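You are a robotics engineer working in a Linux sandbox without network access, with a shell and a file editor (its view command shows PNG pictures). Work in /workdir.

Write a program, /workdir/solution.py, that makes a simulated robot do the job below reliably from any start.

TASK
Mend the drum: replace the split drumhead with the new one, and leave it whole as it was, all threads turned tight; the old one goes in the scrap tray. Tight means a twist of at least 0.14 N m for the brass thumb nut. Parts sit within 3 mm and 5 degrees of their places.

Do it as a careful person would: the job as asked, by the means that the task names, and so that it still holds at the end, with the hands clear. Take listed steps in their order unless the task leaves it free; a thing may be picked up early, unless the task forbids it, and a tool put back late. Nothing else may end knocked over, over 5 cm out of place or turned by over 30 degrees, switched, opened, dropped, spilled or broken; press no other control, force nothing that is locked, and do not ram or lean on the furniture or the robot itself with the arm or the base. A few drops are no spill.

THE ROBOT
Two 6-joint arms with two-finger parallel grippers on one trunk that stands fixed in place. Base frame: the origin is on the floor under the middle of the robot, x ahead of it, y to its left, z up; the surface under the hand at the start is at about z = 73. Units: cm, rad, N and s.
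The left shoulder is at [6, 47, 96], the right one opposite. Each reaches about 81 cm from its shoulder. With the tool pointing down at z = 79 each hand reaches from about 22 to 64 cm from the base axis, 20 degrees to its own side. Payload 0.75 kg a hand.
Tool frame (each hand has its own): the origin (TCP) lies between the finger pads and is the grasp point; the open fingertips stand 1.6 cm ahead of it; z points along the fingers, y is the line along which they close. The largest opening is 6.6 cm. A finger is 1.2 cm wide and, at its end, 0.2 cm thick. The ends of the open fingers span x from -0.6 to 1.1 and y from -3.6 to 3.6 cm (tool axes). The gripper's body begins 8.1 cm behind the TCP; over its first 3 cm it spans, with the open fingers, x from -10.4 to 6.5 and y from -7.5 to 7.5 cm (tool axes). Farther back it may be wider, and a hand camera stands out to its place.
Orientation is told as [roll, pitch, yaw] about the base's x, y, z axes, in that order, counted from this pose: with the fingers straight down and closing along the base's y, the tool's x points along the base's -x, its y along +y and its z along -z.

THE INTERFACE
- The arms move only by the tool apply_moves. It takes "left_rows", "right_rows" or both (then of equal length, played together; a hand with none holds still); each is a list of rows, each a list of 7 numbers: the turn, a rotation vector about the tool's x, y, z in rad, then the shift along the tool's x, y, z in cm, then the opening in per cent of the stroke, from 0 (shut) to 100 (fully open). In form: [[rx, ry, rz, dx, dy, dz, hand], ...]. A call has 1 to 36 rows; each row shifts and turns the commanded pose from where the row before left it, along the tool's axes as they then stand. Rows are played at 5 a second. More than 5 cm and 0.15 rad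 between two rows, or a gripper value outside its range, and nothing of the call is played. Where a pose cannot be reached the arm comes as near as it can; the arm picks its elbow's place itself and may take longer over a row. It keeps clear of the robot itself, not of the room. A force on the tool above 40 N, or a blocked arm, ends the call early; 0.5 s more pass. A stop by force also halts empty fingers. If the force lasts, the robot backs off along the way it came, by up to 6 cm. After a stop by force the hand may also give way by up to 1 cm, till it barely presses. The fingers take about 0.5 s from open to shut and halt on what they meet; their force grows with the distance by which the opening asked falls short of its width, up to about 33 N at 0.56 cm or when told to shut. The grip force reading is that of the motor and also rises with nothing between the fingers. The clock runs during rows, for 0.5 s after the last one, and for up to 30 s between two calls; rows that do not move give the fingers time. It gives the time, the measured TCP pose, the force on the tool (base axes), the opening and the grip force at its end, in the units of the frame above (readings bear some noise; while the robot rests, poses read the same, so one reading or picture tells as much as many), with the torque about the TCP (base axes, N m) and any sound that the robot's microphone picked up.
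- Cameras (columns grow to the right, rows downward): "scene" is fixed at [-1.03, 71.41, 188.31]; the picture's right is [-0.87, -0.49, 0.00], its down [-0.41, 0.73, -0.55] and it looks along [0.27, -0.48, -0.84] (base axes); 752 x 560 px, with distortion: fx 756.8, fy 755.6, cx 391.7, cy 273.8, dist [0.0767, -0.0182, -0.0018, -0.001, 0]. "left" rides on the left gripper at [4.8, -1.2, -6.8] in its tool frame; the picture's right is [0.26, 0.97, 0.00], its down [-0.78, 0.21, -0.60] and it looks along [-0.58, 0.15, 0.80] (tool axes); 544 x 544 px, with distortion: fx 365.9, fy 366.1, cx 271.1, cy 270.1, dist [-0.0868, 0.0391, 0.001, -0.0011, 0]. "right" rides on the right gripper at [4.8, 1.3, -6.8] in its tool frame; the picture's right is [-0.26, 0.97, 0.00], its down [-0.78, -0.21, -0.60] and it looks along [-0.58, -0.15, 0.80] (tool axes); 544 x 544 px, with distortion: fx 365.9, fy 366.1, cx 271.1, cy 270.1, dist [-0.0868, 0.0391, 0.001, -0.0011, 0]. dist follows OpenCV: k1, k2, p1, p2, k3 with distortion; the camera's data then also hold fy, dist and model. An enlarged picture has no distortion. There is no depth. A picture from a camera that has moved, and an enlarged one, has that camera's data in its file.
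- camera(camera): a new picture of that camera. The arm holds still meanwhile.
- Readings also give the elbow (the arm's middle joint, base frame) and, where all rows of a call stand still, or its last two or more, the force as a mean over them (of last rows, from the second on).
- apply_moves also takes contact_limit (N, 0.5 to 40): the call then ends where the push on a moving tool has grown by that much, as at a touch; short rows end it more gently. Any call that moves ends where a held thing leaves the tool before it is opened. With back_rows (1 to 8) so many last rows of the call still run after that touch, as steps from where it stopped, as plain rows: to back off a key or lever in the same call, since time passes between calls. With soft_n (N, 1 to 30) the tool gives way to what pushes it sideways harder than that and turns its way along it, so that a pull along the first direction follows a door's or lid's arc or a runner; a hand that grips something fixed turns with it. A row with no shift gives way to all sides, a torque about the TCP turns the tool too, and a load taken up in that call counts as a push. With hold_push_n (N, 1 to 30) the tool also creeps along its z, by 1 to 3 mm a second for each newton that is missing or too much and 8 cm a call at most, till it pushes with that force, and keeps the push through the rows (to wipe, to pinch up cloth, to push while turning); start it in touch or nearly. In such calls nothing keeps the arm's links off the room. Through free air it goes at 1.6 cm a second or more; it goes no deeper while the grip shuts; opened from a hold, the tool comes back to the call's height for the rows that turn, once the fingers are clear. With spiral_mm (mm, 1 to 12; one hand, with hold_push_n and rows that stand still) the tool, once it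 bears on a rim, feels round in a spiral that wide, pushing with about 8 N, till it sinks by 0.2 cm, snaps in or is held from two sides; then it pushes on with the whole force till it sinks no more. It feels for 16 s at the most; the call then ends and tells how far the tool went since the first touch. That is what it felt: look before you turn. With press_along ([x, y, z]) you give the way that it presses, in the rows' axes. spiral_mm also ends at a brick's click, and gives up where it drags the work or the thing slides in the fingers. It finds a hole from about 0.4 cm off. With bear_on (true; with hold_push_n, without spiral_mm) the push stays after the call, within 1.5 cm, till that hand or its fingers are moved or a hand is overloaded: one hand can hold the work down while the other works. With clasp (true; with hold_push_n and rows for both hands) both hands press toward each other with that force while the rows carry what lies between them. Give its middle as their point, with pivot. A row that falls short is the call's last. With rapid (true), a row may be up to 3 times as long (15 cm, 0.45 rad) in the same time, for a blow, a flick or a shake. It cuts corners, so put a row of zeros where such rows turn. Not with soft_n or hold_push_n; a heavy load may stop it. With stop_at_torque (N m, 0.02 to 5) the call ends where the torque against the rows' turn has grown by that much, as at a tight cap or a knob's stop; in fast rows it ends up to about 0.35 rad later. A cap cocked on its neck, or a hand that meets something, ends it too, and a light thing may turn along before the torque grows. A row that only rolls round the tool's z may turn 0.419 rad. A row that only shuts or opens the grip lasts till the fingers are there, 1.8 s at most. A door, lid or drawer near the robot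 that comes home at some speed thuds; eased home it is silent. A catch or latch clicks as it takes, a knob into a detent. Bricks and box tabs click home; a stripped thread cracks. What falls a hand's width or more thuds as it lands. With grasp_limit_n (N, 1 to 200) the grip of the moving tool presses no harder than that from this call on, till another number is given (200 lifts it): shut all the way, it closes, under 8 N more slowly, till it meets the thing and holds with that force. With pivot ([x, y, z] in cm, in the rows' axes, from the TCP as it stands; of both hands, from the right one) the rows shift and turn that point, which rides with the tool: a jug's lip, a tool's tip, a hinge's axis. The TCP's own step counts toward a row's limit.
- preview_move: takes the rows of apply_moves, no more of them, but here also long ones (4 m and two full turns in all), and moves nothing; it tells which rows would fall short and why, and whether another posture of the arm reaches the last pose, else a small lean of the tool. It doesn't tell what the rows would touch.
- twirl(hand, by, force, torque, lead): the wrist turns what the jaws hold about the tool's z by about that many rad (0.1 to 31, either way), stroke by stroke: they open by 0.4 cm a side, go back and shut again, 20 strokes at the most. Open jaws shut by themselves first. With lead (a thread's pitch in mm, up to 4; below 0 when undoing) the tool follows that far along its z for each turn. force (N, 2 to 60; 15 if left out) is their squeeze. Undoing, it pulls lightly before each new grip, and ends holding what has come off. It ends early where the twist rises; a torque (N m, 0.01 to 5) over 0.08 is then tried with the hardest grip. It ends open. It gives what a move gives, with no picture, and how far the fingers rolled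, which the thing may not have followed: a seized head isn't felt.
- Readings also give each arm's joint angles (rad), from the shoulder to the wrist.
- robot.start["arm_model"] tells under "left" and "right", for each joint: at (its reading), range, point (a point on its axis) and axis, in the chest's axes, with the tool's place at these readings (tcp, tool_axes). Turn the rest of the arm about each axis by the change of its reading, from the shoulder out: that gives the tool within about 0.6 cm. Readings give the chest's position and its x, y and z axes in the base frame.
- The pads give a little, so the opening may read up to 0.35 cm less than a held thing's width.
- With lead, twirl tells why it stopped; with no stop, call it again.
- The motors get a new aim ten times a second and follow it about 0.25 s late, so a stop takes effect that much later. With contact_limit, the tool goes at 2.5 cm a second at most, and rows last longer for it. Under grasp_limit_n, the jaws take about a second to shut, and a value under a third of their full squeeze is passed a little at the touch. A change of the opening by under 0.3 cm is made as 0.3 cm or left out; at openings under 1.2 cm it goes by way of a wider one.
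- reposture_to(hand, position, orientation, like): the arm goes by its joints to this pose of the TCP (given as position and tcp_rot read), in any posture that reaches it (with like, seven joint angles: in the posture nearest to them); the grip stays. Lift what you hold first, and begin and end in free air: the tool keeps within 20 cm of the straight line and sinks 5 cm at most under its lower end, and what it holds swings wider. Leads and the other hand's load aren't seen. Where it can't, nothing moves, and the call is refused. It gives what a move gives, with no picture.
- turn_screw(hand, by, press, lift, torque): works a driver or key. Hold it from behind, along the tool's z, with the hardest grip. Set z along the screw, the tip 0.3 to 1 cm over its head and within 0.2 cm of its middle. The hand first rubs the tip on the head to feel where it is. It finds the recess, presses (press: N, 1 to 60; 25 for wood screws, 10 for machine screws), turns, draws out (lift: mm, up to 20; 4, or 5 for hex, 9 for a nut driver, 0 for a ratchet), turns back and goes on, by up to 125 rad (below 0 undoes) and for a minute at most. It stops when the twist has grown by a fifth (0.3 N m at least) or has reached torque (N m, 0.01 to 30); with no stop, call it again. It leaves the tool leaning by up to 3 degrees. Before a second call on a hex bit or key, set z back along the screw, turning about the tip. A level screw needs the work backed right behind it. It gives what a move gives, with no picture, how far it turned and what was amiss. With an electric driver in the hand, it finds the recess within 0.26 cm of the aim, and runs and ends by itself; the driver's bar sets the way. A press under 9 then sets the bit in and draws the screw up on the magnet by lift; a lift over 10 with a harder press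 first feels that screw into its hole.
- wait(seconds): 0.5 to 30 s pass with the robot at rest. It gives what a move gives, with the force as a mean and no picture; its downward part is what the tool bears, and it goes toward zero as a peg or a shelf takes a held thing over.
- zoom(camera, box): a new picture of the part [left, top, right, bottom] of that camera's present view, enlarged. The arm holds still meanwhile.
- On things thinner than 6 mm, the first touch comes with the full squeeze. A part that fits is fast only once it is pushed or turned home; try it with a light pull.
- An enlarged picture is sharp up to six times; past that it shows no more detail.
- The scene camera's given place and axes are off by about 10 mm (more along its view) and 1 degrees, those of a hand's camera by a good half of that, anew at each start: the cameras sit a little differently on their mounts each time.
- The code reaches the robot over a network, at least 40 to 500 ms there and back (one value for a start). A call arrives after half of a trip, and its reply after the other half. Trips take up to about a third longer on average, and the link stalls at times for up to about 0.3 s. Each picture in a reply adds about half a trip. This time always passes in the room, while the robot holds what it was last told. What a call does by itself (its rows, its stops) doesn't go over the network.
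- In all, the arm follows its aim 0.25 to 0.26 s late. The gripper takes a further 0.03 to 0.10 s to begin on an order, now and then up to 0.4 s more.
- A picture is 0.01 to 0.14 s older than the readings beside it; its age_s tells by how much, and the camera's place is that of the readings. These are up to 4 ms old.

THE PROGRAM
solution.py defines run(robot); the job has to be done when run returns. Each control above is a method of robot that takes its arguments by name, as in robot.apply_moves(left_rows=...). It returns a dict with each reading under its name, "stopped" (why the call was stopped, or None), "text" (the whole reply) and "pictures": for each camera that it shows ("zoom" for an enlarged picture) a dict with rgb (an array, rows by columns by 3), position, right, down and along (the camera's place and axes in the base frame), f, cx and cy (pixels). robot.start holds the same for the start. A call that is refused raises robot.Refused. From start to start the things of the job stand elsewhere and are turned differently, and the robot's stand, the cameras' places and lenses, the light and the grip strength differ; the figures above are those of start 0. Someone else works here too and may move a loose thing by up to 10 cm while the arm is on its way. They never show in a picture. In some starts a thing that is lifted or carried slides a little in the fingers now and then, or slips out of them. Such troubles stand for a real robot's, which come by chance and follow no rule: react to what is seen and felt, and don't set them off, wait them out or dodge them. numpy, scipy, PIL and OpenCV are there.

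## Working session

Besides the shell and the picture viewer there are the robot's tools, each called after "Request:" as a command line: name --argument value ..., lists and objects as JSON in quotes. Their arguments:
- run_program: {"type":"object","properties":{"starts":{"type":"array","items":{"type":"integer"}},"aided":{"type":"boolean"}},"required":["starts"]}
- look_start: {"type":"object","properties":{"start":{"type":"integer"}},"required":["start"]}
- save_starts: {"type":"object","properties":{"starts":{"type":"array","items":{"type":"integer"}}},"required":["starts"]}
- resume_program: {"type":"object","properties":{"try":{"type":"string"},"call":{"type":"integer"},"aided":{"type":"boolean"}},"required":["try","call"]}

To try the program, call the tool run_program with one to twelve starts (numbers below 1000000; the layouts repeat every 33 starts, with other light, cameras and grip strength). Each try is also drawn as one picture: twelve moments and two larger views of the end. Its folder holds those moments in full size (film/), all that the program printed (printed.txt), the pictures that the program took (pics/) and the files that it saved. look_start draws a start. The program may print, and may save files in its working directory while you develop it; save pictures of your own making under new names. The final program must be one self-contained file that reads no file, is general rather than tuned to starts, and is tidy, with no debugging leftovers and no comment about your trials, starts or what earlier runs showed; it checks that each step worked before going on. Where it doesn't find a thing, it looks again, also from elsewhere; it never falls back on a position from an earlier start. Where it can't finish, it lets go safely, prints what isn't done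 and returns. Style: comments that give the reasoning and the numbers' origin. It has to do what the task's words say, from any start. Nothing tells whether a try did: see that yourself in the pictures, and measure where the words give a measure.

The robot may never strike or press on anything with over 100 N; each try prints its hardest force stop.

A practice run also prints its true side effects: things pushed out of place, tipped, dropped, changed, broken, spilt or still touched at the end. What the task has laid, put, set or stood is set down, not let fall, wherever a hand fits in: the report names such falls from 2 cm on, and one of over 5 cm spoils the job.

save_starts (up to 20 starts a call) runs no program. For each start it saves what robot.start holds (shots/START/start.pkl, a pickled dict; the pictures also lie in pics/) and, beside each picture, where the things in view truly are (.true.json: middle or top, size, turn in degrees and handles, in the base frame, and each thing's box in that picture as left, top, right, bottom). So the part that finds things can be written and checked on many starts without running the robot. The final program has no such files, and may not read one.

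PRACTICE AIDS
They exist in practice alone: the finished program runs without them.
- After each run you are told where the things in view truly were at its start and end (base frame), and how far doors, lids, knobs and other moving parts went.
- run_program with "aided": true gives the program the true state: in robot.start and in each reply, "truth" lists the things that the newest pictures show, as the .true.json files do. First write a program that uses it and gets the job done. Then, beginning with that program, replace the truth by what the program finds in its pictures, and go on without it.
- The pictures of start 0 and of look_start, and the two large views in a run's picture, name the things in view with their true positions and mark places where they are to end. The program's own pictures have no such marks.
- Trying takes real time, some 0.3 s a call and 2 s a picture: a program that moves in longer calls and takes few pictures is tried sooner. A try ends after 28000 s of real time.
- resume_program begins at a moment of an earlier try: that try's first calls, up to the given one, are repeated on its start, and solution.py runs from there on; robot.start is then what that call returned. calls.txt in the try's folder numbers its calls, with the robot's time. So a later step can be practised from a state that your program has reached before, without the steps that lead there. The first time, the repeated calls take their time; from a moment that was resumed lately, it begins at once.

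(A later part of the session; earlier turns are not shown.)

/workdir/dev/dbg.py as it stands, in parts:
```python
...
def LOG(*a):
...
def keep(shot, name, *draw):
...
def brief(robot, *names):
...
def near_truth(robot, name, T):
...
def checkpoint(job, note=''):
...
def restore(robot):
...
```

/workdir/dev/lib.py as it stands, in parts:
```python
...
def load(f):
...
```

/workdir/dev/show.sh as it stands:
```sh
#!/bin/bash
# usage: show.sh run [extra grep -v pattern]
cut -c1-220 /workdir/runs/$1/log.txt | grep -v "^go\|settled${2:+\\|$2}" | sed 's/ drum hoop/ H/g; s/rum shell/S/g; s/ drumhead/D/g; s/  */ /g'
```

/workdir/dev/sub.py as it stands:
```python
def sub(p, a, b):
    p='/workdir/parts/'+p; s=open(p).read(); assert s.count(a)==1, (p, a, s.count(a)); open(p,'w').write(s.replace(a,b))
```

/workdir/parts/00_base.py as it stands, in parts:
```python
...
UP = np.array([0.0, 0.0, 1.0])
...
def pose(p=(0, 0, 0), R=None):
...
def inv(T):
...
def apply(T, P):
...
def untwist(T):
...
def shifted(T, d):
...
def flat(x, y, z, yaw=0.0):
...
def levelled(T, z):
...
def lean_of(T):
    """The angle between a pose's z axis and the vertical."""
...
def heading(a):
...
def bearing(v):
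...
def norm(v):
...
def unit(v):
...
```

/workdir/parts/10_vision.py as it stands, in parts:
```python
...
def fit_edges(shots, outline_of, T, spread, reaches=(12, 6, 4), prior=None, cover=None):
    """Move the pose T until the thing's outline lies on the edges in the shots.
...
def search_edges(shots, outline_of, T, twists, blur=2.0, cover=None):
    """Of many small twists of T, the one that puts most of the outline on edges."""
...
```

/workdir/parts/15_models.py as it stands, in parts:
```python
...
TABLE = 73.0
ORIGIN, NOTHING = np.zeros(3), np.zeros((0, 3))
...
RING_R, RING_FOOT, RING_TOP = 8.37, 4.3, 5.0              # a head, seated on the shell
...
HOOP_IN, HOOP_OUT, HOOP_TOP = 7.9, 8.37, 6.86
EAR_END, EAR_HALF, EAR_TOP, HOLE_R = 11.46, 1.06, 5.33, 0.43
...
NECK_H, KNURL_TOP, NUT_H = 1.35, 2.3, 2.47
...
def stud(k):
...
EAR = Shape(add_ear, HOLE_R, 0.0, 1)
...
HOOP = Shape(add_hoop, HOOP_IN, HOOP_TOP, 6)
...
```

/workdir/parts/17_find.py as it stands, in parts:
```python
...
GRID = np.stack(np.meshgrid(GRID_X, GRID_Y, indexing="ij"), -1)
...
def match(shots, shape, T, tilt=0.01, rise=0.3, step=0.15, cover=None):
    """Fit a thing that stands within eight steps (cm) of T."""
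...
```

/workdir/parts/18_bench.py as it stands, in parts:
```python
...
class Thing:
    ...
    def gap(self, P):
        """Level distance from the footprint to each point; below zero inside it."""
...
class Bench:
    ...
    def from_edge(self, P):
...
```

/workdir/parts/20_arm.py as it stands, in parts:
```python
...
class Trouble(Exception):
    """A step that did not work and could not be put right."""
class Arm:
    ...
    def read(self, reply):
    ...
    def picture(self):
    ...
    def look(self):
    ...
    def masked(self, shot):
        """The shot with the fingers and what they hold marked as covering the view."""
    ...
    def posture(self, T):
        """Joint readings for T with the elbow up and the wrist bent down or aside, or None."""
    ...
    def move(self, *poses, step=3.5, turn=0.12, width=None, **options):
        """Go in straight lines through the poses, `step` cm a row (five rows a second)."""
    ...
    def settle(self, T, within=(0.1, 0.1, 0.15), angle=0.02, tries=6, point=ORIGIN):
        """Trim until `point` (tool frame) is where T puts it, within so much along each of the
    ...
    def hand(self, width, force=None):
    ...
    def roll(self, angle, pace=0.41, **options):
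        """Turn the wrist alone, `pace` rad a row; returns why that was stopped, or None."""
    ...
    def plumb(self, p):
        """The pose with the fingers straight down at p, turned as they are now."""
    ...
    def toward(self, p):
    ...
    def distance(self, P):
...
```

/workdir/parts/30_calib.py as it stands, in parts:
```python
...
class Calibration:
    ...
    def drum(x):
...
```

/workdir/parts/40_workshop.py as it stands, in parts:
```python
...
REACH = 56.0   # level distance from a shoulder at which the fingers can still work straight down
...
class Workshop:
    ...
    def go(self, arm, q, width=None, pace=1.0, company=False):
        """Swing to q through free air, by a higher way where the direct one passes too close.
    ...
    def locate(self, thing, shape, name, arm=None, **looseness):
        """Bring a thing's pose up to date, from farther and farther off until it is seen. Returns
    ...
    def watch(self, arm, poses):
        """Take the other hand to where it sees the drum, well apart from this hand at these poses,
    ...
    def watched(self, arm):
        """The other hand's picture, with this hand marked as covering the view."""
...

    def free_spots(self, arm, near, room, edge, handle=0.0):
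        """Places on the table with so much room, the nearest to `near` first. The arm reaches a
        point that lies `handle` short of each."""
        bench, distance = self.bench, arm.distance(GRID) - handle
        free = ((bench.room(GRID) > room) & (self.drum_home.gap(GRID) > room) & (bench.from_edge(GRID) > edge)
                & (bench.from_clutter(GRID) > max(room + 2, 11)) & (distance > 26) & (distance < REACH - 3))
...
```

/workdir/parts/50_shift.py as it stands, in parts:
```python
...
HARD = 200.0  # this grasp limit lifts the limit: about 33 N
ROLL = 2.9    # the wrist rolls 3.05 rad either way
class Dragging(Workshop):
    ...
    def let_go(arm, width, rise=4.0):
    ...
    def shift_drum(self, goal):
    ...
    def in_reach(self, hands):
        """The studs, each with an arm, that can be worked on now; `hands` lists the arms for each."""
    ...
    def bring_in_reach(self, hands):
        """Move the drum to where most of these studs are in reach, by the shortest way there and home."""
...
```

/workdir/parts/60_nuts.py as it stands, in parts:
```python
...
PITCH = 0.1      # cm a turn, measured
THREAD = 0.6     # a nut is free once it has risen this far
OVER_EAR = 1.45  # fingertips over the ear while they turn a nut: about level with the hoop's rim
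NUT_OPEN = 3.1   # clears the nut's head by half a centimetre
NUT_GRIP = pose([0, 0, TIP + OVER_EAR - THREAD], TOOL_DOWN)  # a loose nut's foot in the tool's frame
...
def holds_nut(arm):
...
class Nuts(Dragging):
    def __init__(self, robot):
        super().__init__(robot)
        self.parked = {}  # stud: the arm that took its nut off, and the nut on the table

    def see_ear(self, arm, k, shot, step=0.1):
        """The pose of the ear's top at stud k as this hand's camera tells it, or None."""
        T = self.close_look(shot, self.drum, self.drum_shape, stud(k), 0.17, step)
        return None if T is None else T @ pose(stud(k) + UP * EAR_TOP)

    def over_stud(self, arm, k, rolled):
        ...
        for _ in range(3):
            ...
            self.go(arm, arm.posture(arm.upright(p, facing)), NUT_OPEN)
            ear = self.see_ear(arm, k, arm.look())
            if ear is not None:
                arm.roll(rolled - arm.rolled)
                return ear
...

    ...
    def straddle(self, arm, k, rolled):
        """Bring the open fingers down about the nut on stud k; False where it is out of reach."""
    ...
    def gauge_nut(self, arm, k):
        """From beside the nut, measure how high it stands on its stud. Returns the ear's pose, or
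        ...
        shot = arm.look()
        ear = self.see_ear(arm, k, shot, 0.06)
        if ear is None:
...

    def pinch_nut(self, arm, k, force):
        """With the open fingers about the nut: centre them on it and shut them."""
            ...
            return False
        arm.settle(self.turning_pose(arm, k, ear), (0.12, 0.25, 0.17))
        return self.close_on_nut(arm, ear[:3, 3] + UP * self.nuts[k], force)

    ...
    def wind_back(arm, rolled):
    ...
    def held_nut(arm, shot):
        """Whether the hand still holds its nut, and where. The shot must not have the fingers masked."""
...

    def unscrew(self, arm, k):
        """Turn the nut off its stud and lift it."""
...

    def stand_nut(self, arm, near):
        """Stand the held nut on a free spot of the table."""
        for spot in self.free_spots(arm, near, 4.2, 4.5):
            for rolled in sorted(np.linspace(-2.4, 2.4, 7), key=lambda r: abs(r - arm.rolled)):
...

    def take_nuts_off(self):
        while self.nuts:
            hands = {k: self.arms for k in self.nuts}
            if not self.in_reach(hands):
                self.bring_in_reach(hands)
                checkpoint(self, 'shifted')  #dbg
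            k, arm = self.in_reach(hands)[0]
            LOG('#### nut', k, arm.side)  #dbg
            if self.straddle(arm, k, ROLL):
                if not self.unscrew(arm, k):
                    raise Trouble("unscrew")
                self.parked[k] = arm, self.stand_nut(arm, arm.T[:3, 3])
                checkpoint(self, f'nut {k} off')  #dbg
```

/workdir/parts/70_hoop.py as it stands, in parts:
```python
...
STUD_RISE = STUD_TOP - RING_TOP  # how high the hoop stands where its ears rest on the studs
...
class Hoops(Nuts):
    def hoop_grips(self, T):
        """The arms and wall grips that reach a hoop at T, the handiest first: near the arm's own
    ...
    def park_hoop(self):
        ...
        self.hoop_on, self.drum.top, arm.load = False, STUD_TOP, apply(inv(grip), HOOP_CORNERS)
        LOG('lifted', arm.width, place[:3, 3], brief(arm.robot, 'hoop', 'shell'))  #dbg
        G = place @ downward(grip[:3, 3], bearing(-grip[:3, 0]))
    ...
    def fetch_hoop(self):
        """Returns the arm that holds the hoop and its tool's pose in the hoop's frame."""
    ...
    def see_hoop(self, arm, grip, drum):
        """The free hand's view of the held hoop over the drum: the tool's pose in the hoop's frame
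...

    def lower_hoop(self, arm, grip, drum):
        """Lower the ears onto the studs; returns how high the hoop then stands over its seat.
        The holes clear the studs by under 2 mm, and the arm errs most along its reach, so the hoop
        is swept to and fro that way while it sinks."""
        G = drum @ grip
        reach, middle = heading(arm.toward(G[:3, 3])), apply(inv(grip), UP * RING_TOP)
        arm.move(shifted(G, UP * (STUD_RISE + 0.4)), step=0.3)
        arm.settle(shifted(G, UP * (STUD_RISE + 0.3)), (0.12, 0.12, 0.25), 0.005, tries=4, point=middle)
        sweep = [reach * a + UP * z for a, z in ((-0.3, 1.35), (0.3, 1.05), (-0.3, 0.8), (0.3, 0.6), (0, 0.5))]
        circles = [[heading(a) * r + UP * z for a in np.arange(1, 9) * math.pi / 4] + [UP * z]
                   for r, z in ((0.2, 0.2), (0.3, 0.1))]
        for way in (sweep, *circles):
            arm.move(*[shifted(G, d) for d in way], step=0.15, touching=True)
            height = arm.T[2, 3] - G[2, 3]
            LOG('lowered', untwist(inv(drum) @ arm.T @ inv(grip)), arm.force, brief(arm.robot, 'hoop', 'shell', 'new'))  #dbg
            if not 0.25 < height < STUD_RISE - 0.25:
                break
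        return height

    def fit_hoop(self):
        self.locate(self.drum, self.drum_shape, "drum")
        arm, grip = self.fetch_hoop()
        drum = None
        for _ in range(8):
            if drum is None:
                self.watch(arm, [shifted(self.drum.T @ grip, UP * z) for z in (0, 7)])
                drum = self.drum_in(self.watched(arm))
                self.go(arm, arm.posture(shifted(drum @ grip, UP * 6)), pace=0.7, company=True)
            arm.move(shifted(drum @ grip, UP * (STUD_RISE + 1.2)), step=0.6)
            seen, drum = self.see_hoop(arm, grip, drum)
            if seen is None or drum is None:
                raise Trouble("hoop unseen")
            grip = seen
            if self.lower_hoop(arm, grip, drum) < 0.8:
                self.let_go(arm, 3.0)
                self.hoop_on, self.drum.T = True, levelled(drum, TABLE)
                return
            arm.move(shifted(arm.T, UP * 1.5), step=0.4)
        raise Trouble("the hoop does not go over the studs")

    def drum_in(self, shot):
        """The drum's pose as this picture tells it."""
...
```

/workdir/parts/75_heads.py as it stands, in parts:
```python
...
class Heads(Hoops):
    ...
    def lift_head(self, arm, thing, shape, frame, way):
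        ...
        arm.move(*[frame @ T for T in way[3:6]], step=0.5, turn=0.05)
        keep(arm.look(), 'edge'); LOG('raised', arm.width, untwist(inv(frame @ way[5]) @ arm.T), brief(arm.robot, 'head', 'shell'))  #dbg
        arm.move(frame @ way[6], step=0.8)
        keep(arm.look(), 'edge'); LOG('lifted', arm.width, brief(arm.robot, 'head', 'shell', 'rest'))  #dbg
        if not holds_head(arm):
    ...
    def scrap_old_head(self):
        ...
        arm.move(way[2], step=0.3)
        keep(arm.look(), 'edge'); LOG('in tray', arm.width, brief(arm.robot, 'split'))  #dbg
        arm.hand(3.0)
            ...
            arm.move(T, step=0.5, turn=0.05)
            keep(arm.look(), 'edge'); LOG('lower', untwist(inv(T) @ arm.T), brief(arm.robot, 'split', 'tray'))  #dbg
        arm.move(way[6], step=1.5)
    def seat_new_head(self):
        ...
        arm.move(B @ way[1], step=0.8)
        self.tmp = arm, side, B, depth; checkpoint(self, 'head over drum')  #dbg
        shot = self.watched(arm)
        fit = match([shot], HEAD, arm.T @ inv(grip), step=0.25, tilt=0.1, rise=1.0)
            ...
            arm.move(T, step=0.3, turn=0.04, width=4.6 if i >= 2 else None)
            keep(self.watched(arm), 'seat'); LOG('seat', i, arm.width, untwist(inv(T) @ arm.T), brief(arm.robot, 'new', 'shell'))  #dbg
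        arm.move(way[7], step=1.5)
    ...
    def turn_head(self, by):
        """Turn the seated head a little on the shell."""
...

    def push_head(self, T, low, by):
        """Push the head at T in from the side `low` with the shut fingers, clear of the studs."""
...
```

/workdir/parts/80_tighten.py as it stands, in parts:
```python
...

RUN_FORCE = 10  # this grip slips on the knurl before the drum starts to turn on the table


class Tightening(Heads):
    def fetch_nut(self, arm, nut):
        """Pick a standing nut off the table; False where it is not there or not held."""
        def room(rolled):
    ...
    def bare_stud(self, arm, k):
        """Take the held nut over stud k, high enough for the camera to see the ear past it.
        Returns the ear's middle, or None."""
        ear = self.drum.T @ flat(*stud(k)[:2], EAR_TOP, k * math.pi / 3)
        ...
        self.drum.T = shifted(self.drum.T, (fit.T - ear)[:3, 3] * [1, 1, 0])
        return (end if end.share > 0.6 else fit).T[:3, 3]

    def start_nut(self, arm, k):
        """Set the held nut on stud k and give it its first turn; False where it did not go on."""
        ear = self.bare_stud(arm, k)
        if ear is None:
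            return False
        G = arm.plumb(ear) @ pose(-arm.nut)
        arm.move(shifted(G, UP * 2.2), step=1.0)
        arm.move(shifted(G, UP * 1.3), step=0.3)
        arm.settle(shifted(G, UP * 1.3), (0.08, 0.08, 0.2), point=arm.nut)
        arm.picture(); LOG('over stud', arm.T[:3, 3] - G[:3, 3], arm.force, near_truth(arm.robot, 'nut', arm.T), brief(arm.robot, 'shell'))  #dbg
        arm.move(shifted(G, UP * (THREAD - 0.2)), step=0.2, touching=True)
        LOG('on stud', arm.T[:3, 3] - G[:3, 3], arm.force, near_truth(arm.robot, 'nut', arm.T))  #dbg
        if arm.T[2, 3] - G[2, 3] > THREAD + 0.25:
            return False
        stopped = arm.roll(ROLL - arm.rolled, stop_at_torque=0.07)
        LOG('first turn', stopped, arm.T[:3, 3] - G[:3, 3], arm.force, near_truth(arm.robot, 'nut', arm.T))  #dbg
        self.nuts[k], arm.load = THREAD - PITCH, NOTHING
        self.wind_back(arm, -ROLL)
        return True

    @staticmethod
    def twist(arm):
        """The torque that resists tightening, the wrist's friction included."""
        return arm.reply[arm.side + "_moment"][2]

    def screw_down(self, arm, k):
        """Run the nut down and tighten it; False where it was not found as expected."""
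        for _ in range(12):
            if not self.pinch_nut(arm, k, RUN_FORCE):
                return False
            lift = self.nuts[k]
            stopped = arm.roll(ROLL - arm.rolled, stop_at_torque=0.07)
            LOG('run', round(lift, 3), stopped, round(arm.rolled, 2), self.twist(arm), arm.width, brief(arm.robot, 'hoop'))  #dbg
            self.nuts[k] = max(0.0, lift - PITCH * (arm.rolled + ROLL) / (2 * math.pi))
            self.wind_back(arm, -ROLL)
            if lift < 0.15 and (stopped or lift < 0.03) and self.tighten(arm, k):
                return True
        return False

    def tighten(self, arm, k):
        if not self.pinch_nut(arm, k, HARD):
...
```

```bash
cd /workdir && dev/show.sh 039_start11 "close\|plan\|locate\|watch\|see hoop\|drum in\|wall\|laid"
```

```text
edge 2.22 [ 0.225 -0.008 0.16 0.001 0.002 0.001] D [44.8, -0.9, 78.0] y-53.0 t0 ; D [56.5, 28.2, 74.1] y44.0 t0 ; S [44.7, -0.8, 76.2] y16.0 t0
turned 2.18 D [44.8, -0.9, 78.0] y-45.0 t0 ; S [44.7, -0.8, 76.2] y16.0 t0
REL 59.0 D [44.8, -0.8, 78.0] y-45.0 t0 ; S [44.7, -0.8, 76.2] y16.0 t0
lowered [-0.037 -0.077 0.903 -0.008 -0.007 -0.004] [11.4 11.7 -5. ] H [44.8, -0.8, 79.7] y17.0 t1 ; S [44.8, -0.7, 76.2] y17.0 t0 ; D [44.9, -0.7, 78.0] y-45.0 t0
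lowered [-0.142 -0.123 0.797 -0.011 0.001 -0.001] [11.2 11.1 -4.8] H [44.9, -0.8, 79.6] y17.0 t1 ; S [44.8, -0.8, 76.2] y17.0 t0 ; D [44.8, -0.8, 78.0] y-45.0 t0
lowered [-0.212 -0.209 0.779 -0.009 -0. -0.001] [ 9.1 9. -4.1] H [45.0, -0.7, 79.6] y17.0 t1 ; S [44.8, -0.7, 76.2] y17.0 t0 ; D [44.9, -0.8, 78.0] y-45.0 t0
RESULT 58.0 H [45.0, -0.7, 78.9] y17.0 t0 ; D [44.9, -0.8, 78.0] y-45.0 t0 ; S [44.8, -0.7, 76.2] y17.0 t0
== checkpoint 544 t 1103.9 hoop on
lifted 0.2 [ 47. -59. 68.] H [44.3, -1.0, 83.2] y19.0 t2 ; S [44.5, -1.0, 76.2] y18.0 t0
edge 2.3 [ 0.082 -0.038 0.151 0.003 0.004 0.008] D [44.6, -1.0, 78.0] y-43.0 t0 ; D [56.5, 28.2, 74.1] y44.0 t0 ; S [44.6, -0.9, 76.2] y19.0 t0
turned 2.3 D [44.6, -1.0, 78.1] y-39.0 t1 ; S [44.6, -0.9, 76.2] y19.0 t0
REL 2.0 D [44.5, -1.0, 78.0] y-39.0 t0 ; S [44.6, -0.9, 76.2] y19.0 t0
lowered [-0.076 0.036 0.24 0.002 0.005 -0.002] [11.6 11.4 -3.6] H [44.6, -1.1, 79.0] y19.0 t1 ; S [44.5, -1.1, 76.2] y19.0 t0 ; D [44.6, -1.1, 78.0] y-39.0 t0
lowered [-0.014 -0.065 0.244 -0.001 0. 0.002] [10.9 9.9 -1.3] H [44.6, -1.0, 79.0] y19.0 t1 ; S [44.5, -1.1, 76.2] y19.0 t0 ; D [44.6, -1.0, 78.1] y-39.0 t0
RESULT 2.0 H [44.6, -1.0, 78.9] y19.0 t0 ; D [44.6, -1.0, 78.0] y-39.0 t0 ; S [44.5, -1.1, 76.2] y19.0 t0
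== checkpoint 597 t 1220.0 hoop on
lifted 0.2 [ 47. -59. 68.] H [44.0, -1.2, 83.3] y21.0 t2 ; S [44.1, -1.3, 76.2] y21.0 t0
edge 2.26 [0.138 0.024 0.046 0.003 0.008 0.01 ] D [44.1, -1.3, 78.0] y-37.0 t0 ; D [56.5, 28.2, 74.1] y44.0 t0 ; S [44.1, -1.3, 76.2] y21.0 t0
turned 2.26 D [44.0, -1.2, 78.0] y-33.0 t0 ; S [44.2, -1.2, 76.2] y21.0 t0
REL 6.0 D [44.1, -1.2, 78.0] y-33.0 t0 ; S [44.2, -1.2, 76.2] y21.0 t0
lowered [ 0.076 -0.007 0.402 0.001 -0.01 -0.001] [11.4 10.1 -4.4] H [44.1, -1.2, 79.2] y21.0 t1 ; S [44.1, -1.3, 76.2] y21.0 t0 ; D [44.1, -1.2, 78.0] y-33.0 t0
lowered [ 0.017 -0.058 0.204 0.003 -0.003 0.004] [11.8 11. -2.7] H [44.1, -1.2, 79.0] y22.0 t0 ; S [44.1, -1.2, 76.2] y21.0 t0 ; D [44.1, -1.2, 78.0] y-32.0 t0
RESULT 7.0 H [44.1, -1.2, 78.9] y22.0 t0 ; D [44.1, -1.2, 78.0] y-32.0 t0 ; S [44.1, -1.2, 76.2] y21.0 t0
== checkpoint 656 t 1342.3 hoop on
lifted 0.2 [ 47. -59. 68.] H [43.6, -1.4, 83.3] y24.0 t2 ; S [43.8, -1.4, 76.2] y23.0 t0
edge 2.38 [ 0.071 -0.012 0.101 -0.004 0.003 0.006] D [43.8, -1.4, 78.0] y-31.0 t0 ; D [56.5, 28.2, 74.1] y44.0 t0 ; S [43.8, -1.3, 76.2] y23.0 t0
turned 2.3 D [43.9, -1.4, 78.1] y-29.0 t1 ; S [43.9, -1.3, 76.2] y24.0 t0
REL 7.0 D [43.9, -1.4, 78.0] y-29.0 t0 ; S [43.9, -1.3, 76.2] y24.0 t0
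lowered [ 0.08 -0.04 0.65 -0.001 -0.004 -0.002] [ 7.9 7.3 -1.2] H [43.8, -1.4, 79.5] y24.0 t1 ; S [43.8, -1.5, 76.2] y24.0 t0 ; D [43.8, -1.6, 78.0] y-29.0 t0
lowered [-0.061 -0.168 0.694 -0.009 0.004 0.003] [10.1 10. 0.3] H [43.9, -1.3, 79.6] y25.0 t1 ; S [43.9, -1.3, 76.2] y24.0 t0 ; D [44.0, -1.4, 78.1] y-29.0 t1
lowered [-0.114 -0.188 0.71 -0.01 0.005 0.005] [9.4 8.3 2.6] H [44.0, -1.3, 79.6] y25.0 t1 ; S [43.9, -1.3, 76.2] y24.0 t0 ; D [43.9, -1.3, 78.1] y-28.0 t1
RESULT 8.0 H [44.0, -1.2, 79.3] y25.0 t3 ; D [43.9, -1.3, 78.0] y-28.0 t0 ; S [43.9, -1.3, 76.2] y24.0 t0
== checkpoint 714 t 1466.4 hoop on
lifted 0.2 [ 47. -59. 68.] H [43.1, -1.4, 83.9] y29.0 t2 ; S [43.2, -1.4, 76.2] y29.0 t0
edge 2.22 [ 0.364 -0.103 0.033 0.003 0.012 0.002] D [43.2, -1.4, 78.0] y-24.0 t0 ; D [56.5, 28.2, 74.1] y44.0 t0 ; S [43.2, -1.4, 76.2] y29.0 t0
turned 2.22 D [43.1, -1.4, 78.0] y-22.0 t0 ; S [43.2, -1.4, 76.2] y29.0 t0
REL 9.0 D [43.1, -1.3, 78.0] y-22.0 t0 ; S [43.2, -1.4, 76.2] y29.0 t0
lowered [-0.219 -0.181 0.859 -0.008 0.008 0.002] [12.2 10.7 -1.5] H [43.3, -1.2, 79.8] y29.0 t1 ; S [43.2, -1.3, 76.2] y29.0 t0 ; D [43.1, -1.2, 78.0] y-22.0 t0
lowered [-0.289 -0.041 0.373 -0.006 0.005 0. ] [12.1 11.6 -2.1] H [43.2, -1.3, 79.4] y30.0 t3 ; S [43.2, -1.3, 76.2] y29.0 t0 ; D [43.1, -1.2, 78.0] y-21.0 t0
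lowered [-0.194 -0.027 0.477 -0.004 0.004 0.002] [ 7.6 7.3 -2.6] H [43.2, -1.3, 79.5] y30.0 t2 ; S [43.1, -1.3, 76.2] y29.0 t0 ; D [43.1, -1.2, 78.0] y-22.0 t0
RESULT 9.0 H [43.2, -1.3, 79.3] y30.0 t3 ; D [43.1, -1.2, 78.0] y-22.0 t0 ; S [43.1, -1.3, 76.2] y29.0 t0
== checkpoint 767 t 1585.9 hoop on
lifted 0.2 [ 47. -59. 68.] H [42.7, -1.6, 83.3] y32.0 t4 ; S [42.8, -1.5, 76.2] y31.0 t0
```

```bash
cd /workdir && cat > dev/t19.py <<'E'
exec(open('/workdir/dev/lib.py').read())
for f in sys.argv[1:]:
    s,(T,*_)=load(f)
    T=levelled(T,TABLE)
    fit=match([s],HOOP,T,tilt=.04,rise=.5)
    fit=fit_edges([s],HOOP,fit.T,[1,1,1,.05,.05,.1],(4,3))
    h=[apply(fit.T,heading(a)*HOOP_IN+UP*RING_TOP)[2]-TABLE-RING_TOP for a in np.arange(0,6.28,.1)]
    print(f[5:],round(fit.share,2),fit.count,'z %.3f'%(fit.T[2,3]-TABLE),'tilt %.4f'%lean_of(fit.T),'max %.2f min %.2f'%(max(h),min(h)), 'dist %.0f'%norm(s.T[:3,3]-T[:3,3]))
E
grep -n "locate drum\|RESULT\|REL" runs/039_start11/log.txt | cut -c1-60 | tr '\n' '|'; echo; python3 dev/t19.py $(ls runs/039_start11/k*_drum.pkl) runs/038_start11/k001_drum.pkl runs/034_start11/k001_drum.pkl | awk '$2>0.7'
```

```text
2:[1] locate drum 0.88 276 [-0.323  0.458 -0.064  0.005 -0.0|10:[3] locate drum 0.92 276 [ 0.035  0.132 -0.101  0.005 -0.|11:REL 59.0  drumhead [44.8, -0.8, 78.0] y-45.0 t0 ; rum she|13:[4] locate drum 0.92 276 [-0.002 -0.018 -0.122  0.004 -0.|31:[8] locate drum 0.85 269 [-0.208 -0.119 -0.06  -0.001  0.|32:RESULT 58.0 drum hoop [45.0, -0.7, 78.9] y17.0 t0 ;  drum|35:[9] locate drum 0.84 271 [ 0.008  0.014 -0.097 -0.001  0.|44:[11] locate drum 0.94 268 [ 0.268  0.519 -0.084  0.004 -0|52:[13] locate drum 0.91 276 [-0.007  0.232 -0.125  0.003 -0|53:REL 2.0  drumhead [44.5, -1.0, 78.0] y-39.0 t0 ; rum shel|55:[14] locate drum 0.92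 276 [-0.02   0.02  -0.138  0.003 -0|72:[18] locate drum 0.86 270 [-0.021 -0.079 -0.08  -0.001  0|73:RESULT 2.0 drum hoop [44.6, -1.0, 78.9] y19.0 t0 ;  drumh|76:[19] locate drum 0.87 269 [-0.003  0.045 -0.076 -0.     0|85:[21] locate drum 0.92 276 [ 0.325  0.452 -0.121  0.002 -0|93:[23] locate drum 0.93 276 [ 0.097  0.18  -0.123  0.003 -0|94:REL 6.0  drumhead [44.1, -1.2, 78.0] y-33.0 t0 ; rum shel|96:[24] locate drum 0.91 276 [-0.007 -0.005 -0.151  0.002 -0|113:[28] locate drum 0.87 271 [-0.016 -0.086 -0.087 -0.002  |114:RESULT 7.0 drum hoop [44.1, -1.2, 78.9] y22.0 t0 ;  drum|117:[29] locate drum 0.87 269 [ 0.009  0.02  -0.056 -0.002  |126:[31] locate drum 0.91 276 [ 0.297  0.343 -0.148  0.001 -|134:[33] locate drum 0.89 276 [-0.091  0.358 -0.138  0.002 -|135:REL 7.0  drumhead [43.9, -1.4, 78.0] y-29.0 t0 ; rum she|137:[34] locate drum 0.91 276 [ 0.021 -0.023 -0.143  0.001 -|155:[38] locate drum 0.81 272 [-0.09  -0.051  0.174  0.019 -|156:RESULT 8.0 drum hoop [44.0, -1.2, 79.3] y25.0 t3 ;  drum|159:[39] locate drum 0.83 271 [-0.004  0.018  0.17   0.021 -|168:[41] locate drum 0.91 276 [ 0.455  0.535 -0.119  0.003 -|176:[43] locate drum 0.91 276 [ 0.091  0.204 -0.13   0.002 -|177:REL 9.0  drumhead [43.1, -1.3, 78.0] y-22.0 t0 ; rum she|179:[44] locate drum 0.92 276 [ 0.027 -0.004 -0.128  0.002 -|197:[48] locate drum 0.88 273 [ 0.038 -0.182  0.29  -0.021 -|198:RESULT 9.0 drum hoop [43.2, -1.3, 79.3] y30.0 t3 ;  drum|201:[49] locate drum 0.91 273 [-0.015  0.016  0.279 -0.019 -|
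039_start11/k008_drum.pkl 0.86 258 z -0.065 tilt 0.0047 max -0.03 min -0.10 dist 34
039_start11/k009_drum.pkl 0.86 260 z -0.094 tilt 0.0048 max -0.06 min -0.13 dist 33
039_start11/k018_drum.pkl 0.89 259 z -0.086 tilt 0.0041 max -0.05 min -0.12 dist 34
039_start11/k019_drum.pkl 0.9 259 z -0.078 tilt 0.0046 max -0.04 min -0.11 dist 34
039_start11/k028_drum.pkl 0.88 261 z -0.095 tilt 0.0071 max -0.04 min -0.15 dist 34
039_start11/k029_drum.pkl 0.88 259 z -0.066 tilt 0.0081 max -0.00 min -0.13 dist 33
039_start11/k038_drum.pkl 0.9 260 z 0.330 tilt 0.0461 max 0.69 min -0.04 dist 33
039_start11/k039_drum.pkl 0.92 259 z 0.331 tilt 0.0463 max 0.69 min -0.04 dist 34
039_start11/k048_drum.pkl 0.95 264 z 0.325 tilt 0.0456 max 0.68 min -0.04 dist 33
039_start11/k049_drum.pkl 0.95 263 z 0.320 tilt 0.0435 max 0.66 min -0.03 dist 34
038_start11/k001_drum.pkl 0.96 264 z -0.095 tilt 0.0041 max -0.06 min -0.13 dist 33
034_start11/k001_drum.pkl 0.89 261 z 0.275 tilt 0.0208 max 0.44 min 0.11 dist 34
```

```bash
cd /workdir && python3 - <<'E'
exec(open('/workdir/dev/sub.py').read())
sub('70_hoop.py', '''    def drum_in(self, shot):''', '''    def hoop_seat(self):
        """How far the hoop's highest side stands over its seat, and the way toward that side."""
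        T, shot = self.locate(self.drum, self.drum_shape, "drum", tilt=0.03)
        T = fit_edges([shot], HOOP, T, [1, 1, 1, 0.05, 0.05, 0.1], (8, 4, 3)).T
        LOG('seat', round(T[2, 3] - TABLE, 2), round(lean_of(T), 3), brief(self.arms[0].robot, 'hoop', 'new', 'shell'))  #dbg
        return T[2, 3] - TABLE + HOOP_IN * lean_of(T), -unit(T[:3, 2] * [1, 1, 0])

    def nudge_hoop(self, way):
        """Push the hoop that way with one open finger, till the drum slides along a little."""
        for arm, grip in self.hoop_grips(self.drum.T):
            G = shifted(self.drum.T @ grip, UP * 0.3)
            across, q = G[:3, 1] @ way, arm.posture(shifted(G, UP * 4))
            if abs(across) > 0.9 and q is not None:
                self.go(arm, q, 3.0)
                arm.move(G, step=1.0)
                arm.move(shifted(G, np.sign(across) * G[:3, 1] * 1.8), G, step=0.3)
                arm.move(shifted(G, UP * 4), step=1.5)
                return

    def drum_in(self, shot):''')
E
cat > dev/e25.py <<'E'
class Job(Tightening): pass
def run(robot):
    job = restore(robot); robot = job.arms[0].robot
    for i in range(4):
        h, way = job.hoop_seat()
        if h < .12 or i == 3: break
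        job.nudge_hoop(way)
    job.park_hoop()
    job.locate(job.drum, job.drum_shape, 'drum'); LOG(brief(robot, 'new', 'shell'))
E
python3 dev/build.py dev/e25.py runs/039_start11/ck0767.pkl
```

```text
(no output)
```

Request:
resume_program --try "039_start11" --call 767 --aided true

```text
start 11: the program ran to its end; ended at 1670 s after 37 calls; force stops 0; side effects: none; picture: runs/040_start11/film.png
truly, at the start (base frame, cm): blue drum shell middle [47.5, -3.8, 76.2], turned -132.0 degrees; drum hoop middle [47.5, -3.8, 79.0], turned -132.0 degrees; new drumhead middle [47.0, -32.1, 77.5], turned -92.0 degrees; brass thumb nut middle [45.4, -14.0, 79.5], turned -132.0 degrees; brass thumb nut middle [55.3, -10.8, 79.5], turned -132.0 degrees; brass thumb nut middle [57.4, -0.6, 79.5], turned -132.0 degrees; brass thumb nut middle [49.6, 6.3, 79.5], turned -132.0 degrees; brass thumb nut middle [39.8, 3.1, 79.5], turned -132.0 degrees; brass thumb nut middle [37.6, -7.1, 79.5], turned -132.0 degrees; split drumhead middle [47.5, -3.8, 78.0], turned -132.0 degrees; drum scrap top [55.7, 29.8, 73.4], turned -92.0 degrees
truly, at the end (base frame, cm): blue drum shell middle [42.7, -1.0, 76.2], turned 31.0 degrees; drum hoop middle [46.2, -58.9, 73.9], turned -36.0 degrees; new drumhead middle [42.6, -1.0, 78.0], turned -19.0 degrees; brass thumb nut middle [43.6, -18.9, 74.2], turned -42.0 degrees; brass thumb nut middle [43.1, 14.6, 74.2], turned 7.0 degrees; brass thumb nut middle [32.9, 10.2, 74.2], turned 85.0 degrees; brass thumb nut middle [35.6, -14.7, 74.2], turned 74.0 degrees; brass thumb nut middle [33.0, 4.1, 74.2], turned -41.0 degrees; brass thumb nut middle [32.6, -10.0, 74.2], turned -96.0 degrees; split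 drumhead middle [56.5, 28.2, 74.1], turned 44.0 degrees; drum scrap top [55.7, 29.8, 73.4], turned -92.0 degrees; round wooden rest middle [47.0, -32.1, 75.5], turned -92.0 degrees; drum leaflet middle [79.4, -10.2, 86.3], turned -100.0 degrees
```

```bash
cd /workdir && dev/show.sh 040_start11 "close\|plan\|locate\|watch\|see hoop\|drum in\|wall"; python3 dev/build.py dev/e25.py runs/031_start11/ck0524.pkl
```

```text
seat 0.32 0.045 H [43.2, -1.3, 79.3] y30.0 t3 ; D [43.1, -1.2, 78.0] y-22.0 t0 ; S [43.1, -1.3, 76.2] y29.0 t0
seat 0.27 0.037 H [42.8, -1.0, 79.3] y29.0 t2 ; D [42.8, -1.0, 78.0] y-22.0 t0 ; S [42.9, -1.1, 76.2] y29.0 t0
seat 0.26 0.037 H [42.9, -0.9, 79.3] y29.0 t2 ; D [42.9, -0.8, 78.0] y-22.0 t0 ; S [42.9, -0.9, 76.2] y29.0 t0
seat 0.28 0.037 H [43.0, -0.6, 79.3] y30.0 t2 ; D [43.0, -0.5, 78.0] y-21.0 t0 ; S [43.0, -0.7, 76.2] y30.0 t0
lifted 0.2 [ 47. -59. 68.] H [42.5, -1.0, 83.3] y32.0 t3 ; S [42.7, -1.0, 76.2] y31.0 t0
laid 0.2 [ 46.923 -58.93 67.915] H [46.2, -58.9, 73.9] y-36.0 t0 ; S [42.7, -1.0, 76.2] y31.0 t0
D [42.6, -1.0, 78.0] y-19.0 t0 ; S [42.7, -1.0, 76.2] y31.0 t0
```

Request:
resume_program --try "031_start11" --call 524 --aided true

```text
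start 11: the program crashed; ended at 1161 s after 46 calls; force stops 0; side effects: none; picture: runs/041_start11/film.png
truly, at the start (base frame, cm): blue drum shell middle [47.5, -3.8, 76.2], turned -132.0 degrees; drum hoop middle [47.5, -3.8, 79.0], turned -132.0 degrees; new drumhead middle [47.0, -32.1, 77.5], turned -92.0 degrees; brass thumb nut middle [45.4, -14.0, 79.5], turned -132.0 degrees; brass thumb nut middle [55.3, -10.8, 79.5], turned -132.0 degrees; brass thumb nut middle [57.4, -0.6, 79.5], turned -132.0 degrees; brass thumb nut middle [49.6, 6.3, 79.5], turned -132.0 degrees; brass thumb nut middle [39.8, 3.1, 79.5], turned -132.0 degrees; brass thumb nut middle [37.6, -7.1, 79.5], turned -132.0 degrees; split drumhead middle [47.5, -3.8, 78.0], turned -132.0 degrees; drum scrap top [55.7, 29.8, 73.4], turned -92.0 degrees
truly, at the end (base frame, cm): blue drum shell middle [44.8, -0.5, 76.2], turned 17.0 degrees; drum hoop middle [46.9, -59.0, 74.9], turned -48.0 degrees; new drumhead middle [46.9, -59.0, 73.7], turned -117.0 degrees; brass thumb nut middle [43.6, -18.9, 74.2], turned -42.0 degrees; brass thumb nut middle [43.1, 14.6, 74.2], turned 7.0 degrees; brass thumb nut middle [32.9, 10.2, 74.2], turned 85.0 degrees; brass thumb nut middle [35.6, -14.7, 74.2], turned 74.0 degrees; brass thumb nut middle [33.0, 4.1, 74.2], turned -41.0 degrees; brass thumb nut middle [32.6, -10.0, 74.2], turned -96.0 degrees; split drumhead middle [56.5, 28.2, 74.1], turned 44.0 degrees; drum scrap top [55.7, 29.8, 73.4], turned -92.0 degrees
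Traceback (most recent call last):
  File "solution.py", line 2107, in run
    job.locate(job.drum, job.drum_shape, 'drum'); LOG(brief(robot, 'new', 'shell'))
    ~~~~~~~~~~^^^^^^^^^^^^^^^^^^^^^^^^^^^^^^^^^^
  File "solution.py", line 1177, in locate
    raise Trouble(f"the {name} is not to be seen")
<run_path>.Trouble: the drum is not to be seen
```

```bash
cd /workdir && dev/show.sh 041_start11 "close\|plan\|locate\|watch\|see hoop\|drum in\|wall"
```

```text
seat 0.27 0.021 H [44.8, -0.7, 79.3] y16.0 t1 ; D [44.8, -0.7, 78.0] y-54.0 t0 ; S [44.8, -0.7, 76.2] y16.0 t0
seat 0.25 0.022 H [44.9, -0.6, 79.3] y16.0 t1 ; D [44.9, -0.6, 78.0] y-54.0 t0 ; S [44.8, -0.7, 76.2] y16.0 t0
seat 0.25 0.023 H [44.9, -0.5, 79.2] y16.0 t1 ; D [45.0, -0.5, 78.0] y-53.0 t0 ; S [45.0, -0.5, 76.2] y16.0 t0
seat 0.26 0.021 H [45.0, -0.4, 79.2] y16.0 t1 ; D [45.0, -0.4, 78.0] y-53.0 t0 ; S [45.0, -0.5, 76.2] y16.0 t0
lifted 0.2 [ 47. -59. 68.] H [44.5, -0.5, 83.4] y18.0 t2 ; S [44.8, -0.5, 76.2] y17.0 t0
laid 0.2 [ 47.457 -59.184 68.603] H [46.9, -59.0, 74.9] y-48.0 t2 ; S [44.8, -0.5, 76.2] y17.0 t0
```

```bash
cd /workdir && cp -r parts /tmp/parts_bak1 && python3 - <<'E'
exec(open('/workdir/dev/sub.py').read())
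import re
def cut(p, a, b, new):
    """replace from marker a up to (not incl.) marker b (or the end)"""
    p='/workdir/parts/'+p; s=open(p).read(); i=s.index(a); j=len(s) if b is None else s.index(b,i); open(p,'w').write(s[:i]+new+s[j:])
open('/workdir/dev/sub.py','a').write('''
def cut(p, a, b, new):
    p='/workdir/parts/'+p; s=open(p).read(); assert s.count(a)==1,(p,a,s.count(a)); i=s.index(a); j=len(s) if b is None else s.index(b,i); open(p,'w').write(s[:i]+new+s[j:])
''')
sub('60_nuts.py', "def see_ear(self, arm, k, shot, step=0.1):", "def see_ear(self, k, shot, step=0.1, swing=0.17):")
sub('60_nuts.py', "stud(k), 0.17, step)", "stud(k), swing, step)")
sub('60_nuts.py', "ear = self.see_ear(arm, k, arm.look())\n            if ear is not None:\n                arm.roll", "ear = self.see_ear(k, arm.look())\n            if ear is not None:\n                arm.roll")
sub('60_nuts.py', "ear = self.see_ear(arm, k, shot, 0.06)", "ear = self.see_ear(k, shot, 0.06, 0.33)")
sub('60_nuts.py', "self.parked = {}  # stud: the arm that took its nut off, and the nut on the table", "self.parked = {}  # each stud's nut as it stands on the table, or None where it is lost")
cut('60_nuts.py', "    def unscrew(self, arm, k):", "    def stand_nut(self", '''    def loosen(self, arm, k):
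        """Break the gripped nut loose. Its twist is about what the drum's friction on the table
        holds, so the turn is quick, which adds the drum's inertia."""
        for _ in range(4):
            before = self.drum.T
            arm.roll(-0.4)
            if self.see_ear(k, arm.look(), swing=0.49) is None:
                return False
            followed = bearing((inv(before) @ self.drum.T)[:3, 0])
            LOG('   break', round(followed, 3), arm.reply[arm.side + '_moment'], brief(arm.robot, 'shell'))  #dbg
            if followed < 0.2:
                return holds_nut(arm)
            arm.roll(followed, pace=0.05)
            self.drum.T = before
        return False

    def unscrew(self, arm, k):
        """With the open fingers about the nut: turn it off its stud and lift it."""
        for _ in range(12):
            ear = self.gauge_nut(arm, k)
            tight = self.nuts[k] < PITCH / 2
            if ear is None or not self.pinch_nut(arm, k, ear, HARD if tight else RUN_FORCE):
                return False
            if tight and not self.loosen(arm, k):
                return False
            if arm.roll(-ROLL - arm.rolled) or not holds_nut(arm):
                return False
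            self.nuts[k] += PITCH * ROLL / math.pi
            if self.nuts[k] > THREAD + 0.02:
                low = arm.T
                arm.move(shifted(low, UP * 2.5), step=0.5)
                del self.nuts[k]
                shot = arm.picture()
                self.held_nut(arm, shot)
                if self.see_ear(k, arm.masked(shot)) is not None:  # the drum has stayed on the table
                    return True
                self.nuts[k], arm.load = THREAD, NOTHING
                arm.move(low, step=0.5)
            self.wind_back(arm, ROLL)
        return False

''')
cut('60_nuts.py', "    def pinch_nut(self", "        arm.settle(self.turning_pose", '''    def pinch_nut(self, arm, k, ear, force):
        """With the open fingers about the nut: centre them on it and shut them."""
''')
cut('60_nuts.py', "    def take_nuts_off(self):", None, '''    def take_nuts_off(self):
        for _ in range(16):
            hands = {k: self.arms for k in self.nuts}
            if not self.in_reach(hands):
                self.bring_in_reach(hands)
                continue
            k, arm = self.in_reach(hands)[0]
            LOG('#### nut', k, arm.side, arm.robot.t)  #dbg
            if not self.straddle(arm, k, ROLL):
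                continue
            if self.unscrew(arm, k):
                self.parked[k] = self.stand_nut(arm, arm.T[:3, 3])
                checkpoint(self, f'nut {k} off')  #dbg
            else:
                LOG('!! unscrew failed', arm.width)  #dbg
                self.let_go(arm, NUT_OPEN)
            if not self.nuts:
                return
        raise Trouble("a nut does not come off")
''')
sub('60_nuts.py', "NUT_OPEN = 3.1 ", "RUN_FORCE = 18   # this grip slips on the knurl before the drum starts to turn on the table\nNUT_OPEN = 3.1 ")
sub('60_nuts.py', "self.free_spots(arm, near, 4.2, 4.5)", "self.free_spots(arm, near, 4.2, 4.5, from_drum=7.5)")
sub('40_workshop.py', "def free_spots(self, arm, near, room, edge, handle=0.0):", "def free_spots(self, arm, near, room, edge, handle=0.0, from_drum=0.0):")
sub('40_workshop.py', "free = ((bench.room(GRID) > room) & (self.drum_home.gap(GRID) > room) & (bench.from_edge(GRID) > edge)",
 "drum = np.minimum(self.drum.gap(GRID), self.drum_home.gap(GRID))\n        free = ((bench.room(GRID) > room) & (drum > max(room, from_drum)) & (bench.from_edge(GRID) > edge)")

# hoop
cut('70_hoop.py', "    def lower_hoop(self", "    def hoop_seat(self", '''    def lower_hoop(self, arm, grip, drum):
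        """Lower the ears onto the studs; False where they stay on top. The holes clear the studs
        by under 2 mm, and the arm errs most along its reach, so the hoop is swept to and fro that
        way while it sinks. It is not pressed: it could wedge on the head."""
        G = drum @ grip
        reach, middle = heading(arm.toward(G[:3, 3])), apply(inv(grip), UP * RING_TOP)
        arm.move(shifted(G, UP * (STUD_RISE + 0.4)), step=0.3)
        arm.settle(shifted(G, UP * (STUD_RISE + 0.3)), (0.12, 0.12, 0.25), 0.005, tries=4, point=middle)
        sweep = [reach * a + UP * z for a, z in ((-0.3, 1.35), (0.3, 1.1), (-0.3, 0.9), (0.3, 0.75), (0, 0.7))]
        circle = [heading(a) * 0.3 + UP * 0.7 for a in np.arange(1, 9) * math.pi / 4] + [UP * 0.7]
        for way in (sweep, circle):
            arm.move(*[shifted(G, d) for d in way], step=0.15, touching=True)
            LOG('lowered', untwist(inv(drum) @ arm.T @ inv(grip)), arm.force, brief(arm.robot, 'hoop', 'shell', 'new'))  #dbg
            if arm.T[2, 3] - G[2, 3] < STUD_RISE - 0.25:
                return True
        return False

    def put_hoop_on(self):
        """Bring the hoop from the table and let it down over the studs."""
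        self.locate(self.drum, self.drum_shape, "drum")
        arm, grip = self.fetch_hoop()
        drum = None
        for _ in range(8):
            if drum is None:
                self.watch(arm, [shifted(self.drum.T @ grip, UP * z) for z in (0, 7)])
                drum = self.drum_in(self.watched(arm))
                self.go(arm, arm.posture(shifted(drum @ grip, UP * 6)), pace=0.7, company=True)
            arm.move(shifted(drum @ grip, UP * (STUD_RISE + 1.2)), step=0.6)
            seen, drum = self.see_hoop(arm, grip, drum)
            if seen is None or drum is None:
                raise Trouble("hoop unseen")
            grip = seen
            if self.lower_hoop(arm, grip, drum):
                self.let_go(arm, 3.0)
                self.hoop_on, self.drum.T = True, levelled(drum, TABLE)
                self.drum.top = EAR_TOP + NUT_H + THREAD
                return
            arm.move(shifted(arm.T, UP * 1.5), step=0.4)
        raise Trouble("the hoop does not go over the studs")

''')
sub('75_heads.py', "    def push_head(self", '''    def fit_hoop(self):
        """The hoop is a close fit on the head and may catch on its edge. A push toward the high
        side frees it. Where it doesn't, the two are out of round against each other, which a
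        small turn of the head puts right."""
        for _ in range(6):
            self.put_hoop_on()
            for pushes_left in (2, 1, 0):
                height, way = self.hoop_seat()
                if height < 0.15:
                    return
                if pushes_left:
                    self.nudge_hoop(way)
            checkpoint(self, 'hoop caught')  #dbg
            self.park_hoop()
            self.turn_head(0.19)
        raise Trouble("the hoop does not go down on the head")

    def push_head(self''')
sub('75_heads.py', "        self.tmp = arm, side, B, depth; checkpoint(self, 'head over drum')  #dbg\n", "")
sub('75_heads.py', "            keep(self.watched(arm), 'seat'); LOG('seat', i,", "            LOG('seating', i,")
sub('75_heads.py', "            keep(arm.look(), 'edge'); LOG('lower',", "            LOG('lower',")
sub('75_heads.py', "        keep(arm.look(), 'edge'); LOG('in tray'", "        LOG('in tray'")
sub('75_heads.py', "        keep(arm.look(), 'edge'); LOG('raised'", "        LOG('raised'")
sub('75_heads.py', "        keep(arm.look(), 'edge'); LOG('lifted'", "        LOG('lifted'")

# tighten
sub('80_tighten.py', "RUN_FORCE = 10  # this grip slips on the knurl before the drum starts to turn on the table\n", "TIGHT = 0.16  # N m; the task asks for 0.14, and the wrist turns on a little after it feels this\n")
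cut('80_tighten.py', "    def start_nut(self", None, '''    def start_nut(self, arm, k):
        """Set the held nut on stud k and give it its first turn; False where it did not go on."""
        ear = self.bare_stud(arm, k)
        if ear is None:
            return False
        G = arm.plumb(ear[:3, 3]) @ pose(-arm.nut)
        low, reach = shifted(G, UP * (THREAD - 0.05)), heading(arm.toward(ear[:3, 3]))
        arm.move(shifted(G, UP * 2.2), step=1.0)
        arm.move(shifted(G, UP * 1.45), step=0.3)
        arm.settle(shifted(G, UP * 1.3), (0.07, 0.07, 0.15), point=arm.nut)
        LOG('over stud', untwist(inv(G) @ arm.T)[:3], arm.force, near_truth(arm.robot, 'nut', arm.T))  #dbg
        arm.move(low, step=0.15, touching=True)
        LOG('on stud', untwist(inv(G) @ arm.T)[:3], arm.force, near_truth(arm.robot, 'nut', arm.T))  #dbg
        if arm.T[2, 3] - G[2, 3] > THREAD + 0.25:  # on the stud's end; the arm errs most along its reach
            arm.move(*[shifted(low, reach * d) for d in (0.2, -0.2, 0)], step=0.1, touching=True)
            LOG('swept', untwist(inv(G) @ arm.T)[:3], arm.force, near_truth(arm.robot, 'nut', arm.T))  #dbg
        if arm.T[2, 3] - G[2, 3] < THREAD + 0.4:
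            stopped = arm.roll(ROLL - arm.rolled, stop_at_torque=0.1)
            LOG('first turn', stopped, arm.T[:3, 3] - G[:3, 3], arm.force, near_truth(arm.robot, 'nut', arm.T))  #dbg
            if self.nut_is_fast(arm, k):
                self.nuts[k], arm.load = THREAD - PITCH / 2, NOTHING
                self.wind_back(arm, -ROLL)
                return True
        arm.move(shifted(arm.T, UP * 2), step=0.4)
        return False

    def nut_is_fast(self, arm, k):
        """A light pull: where the thread has caught, the drum's side comes up with the hand."""
        ear, low = self.see_ear(k, arm.look(), 0.06), arm.T
        if ear is None:
            return False
        arm.move(shifted(low, UP * 0.6), step=0.2)
        shot, ear = arm.look(), ear @ flat(0, 0, 0, k * math.pi / 3)
        step = (arm.T[:3, 3] - low[:3, 3]) @ ear[:3, :3]
        options = np.outer(np.arange(-0.3, 1.31, 0.05), np.r_[step, 0, 0, 0])
        risen = search_edges([shot], EAR, ear, options)[2, 3] - ear[2, 3]
        keep(shot, 'pull', (EAR, shifted(ear, UP * risen))); LOG('pull', step, round(risen, 2), arm.width, near_truth(arm.robot, 'nut', arm.T), brief(arm.robot, 'shell', 'hoop'))  #dbg
        if risen < step[2] / 2:
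            return False
        arm.move(low, step=0.2)
        return True

    def screw_down(self, arm, k):
        """With the open fingers about the nut: run it down and tighten it. False where it is not
        found as expected."""
        seated = False
        for _ in range(20):
            ear = self.gauge_nut(arm, k)
            if ear is None:
                return False
            seated = seated and self.nuts[k] < PITCH or self.nuts[k] < -0.02
            if not self.pinch_nut(arm, k, ear, HARD if seated else RUN_FORCE):
                return False
            before = arm.rolled
            if seated:  # the drum turns along at about 0.2 N m, so these strokes are short
                stopped = arm.roll(0.6, 0.2, stop_at_torque=TIGHT)
            else:
                stopped = arm.roll(ROLL - before, stop_at_torque=0.07)
            LOG('run', seated, round(self.nuts[k], 3), bool(stopped), round(arm.rolled - before, 2), arm.reply[arm.side + '_moment'][2], arm.width, near_truth(arm.robot, 'nut', arm.T), brief(arm.robot, 'shell', 'hoop'))  #dbg
            if not holds_nut(arm):
                return False
            self.nuts[k] -= PITCH * (arm.rolled - before) / (2 * math.pi)
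            if stopped and seated:
                self.nuts[k] = 0.0
                return True
            seated = seated or bool(stopped)
            self.wind_back(arm, min(arm.rolled, ROLL - 0.7) if seated else -ROLL)
        return False

    def put_nut_on(self, arm, k):
        """Fetch stud k's nut and screw it on; False where that has to be tried again."""
        if k in self.nuts:
            if not self.straddle(arm, k, -ROLL):
                return False
        else:
            if not self.fetch_nut(arm, self.parked[k]):
                raise Trouble("fetch")
            if not any(self.start_nut(arm, k) for _ in range(4)):
                raise Trouble("start")
        tight = self.screw_down(arm, k)
        self.let_go(arm, NUT_OPEN)
        return tight

    def put_nuts_on(self):
        for _ in range(18):
            self.locate(self.drum, self.drum_shape, "drum")
            hands = {k: [a for a in self.arms if k in self.nuts or a.distance(nut.at) < REACH]
                     for k, nut in self.parked.items()}
            if not self.in_reach(hands):
                self.bring_in_reach(hands)
                continue
            k, arm = self.in_reach(hands)[-1]  # the drum creeps, and the farthest may get out of reach
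            LOG('#### nut on', k, arm.side, arm.robot.t)  #dbg
            if self.put_nut_on(arm, k):
                del self.parked[k]
                checkpoint(self, f'nut {k} on')  #dbg
            if not self.parked:
                return
        raise Trouble("a nut does not go on tight")
''')
sub('80_tighten.py', "return (end if end.share > 0.6 else fit).T[:3, 3]", "return (end if end.share > 0.6 else fit).T")
sub('80_tighten.py', "Returns the ear's middle, or None.", "Returns the ear's pose about the stud, or None.")
E
cat > dev/e26.py <<'E'
class Job(Tightening): pass
def run(robot):
    job = restore(robot); robot = job.arms[0].robot
    job.parked = {k: v[1] if isinstance(v, tuple) else v for k, v in job.parked.items()}
    job.put_nuts_on()
    job.shift_drum(job.drum_home.T)
E
python3 dev/build.py dev/e26.py runs/039_start11/ck0597.pkl
```

```text
(no output)
```

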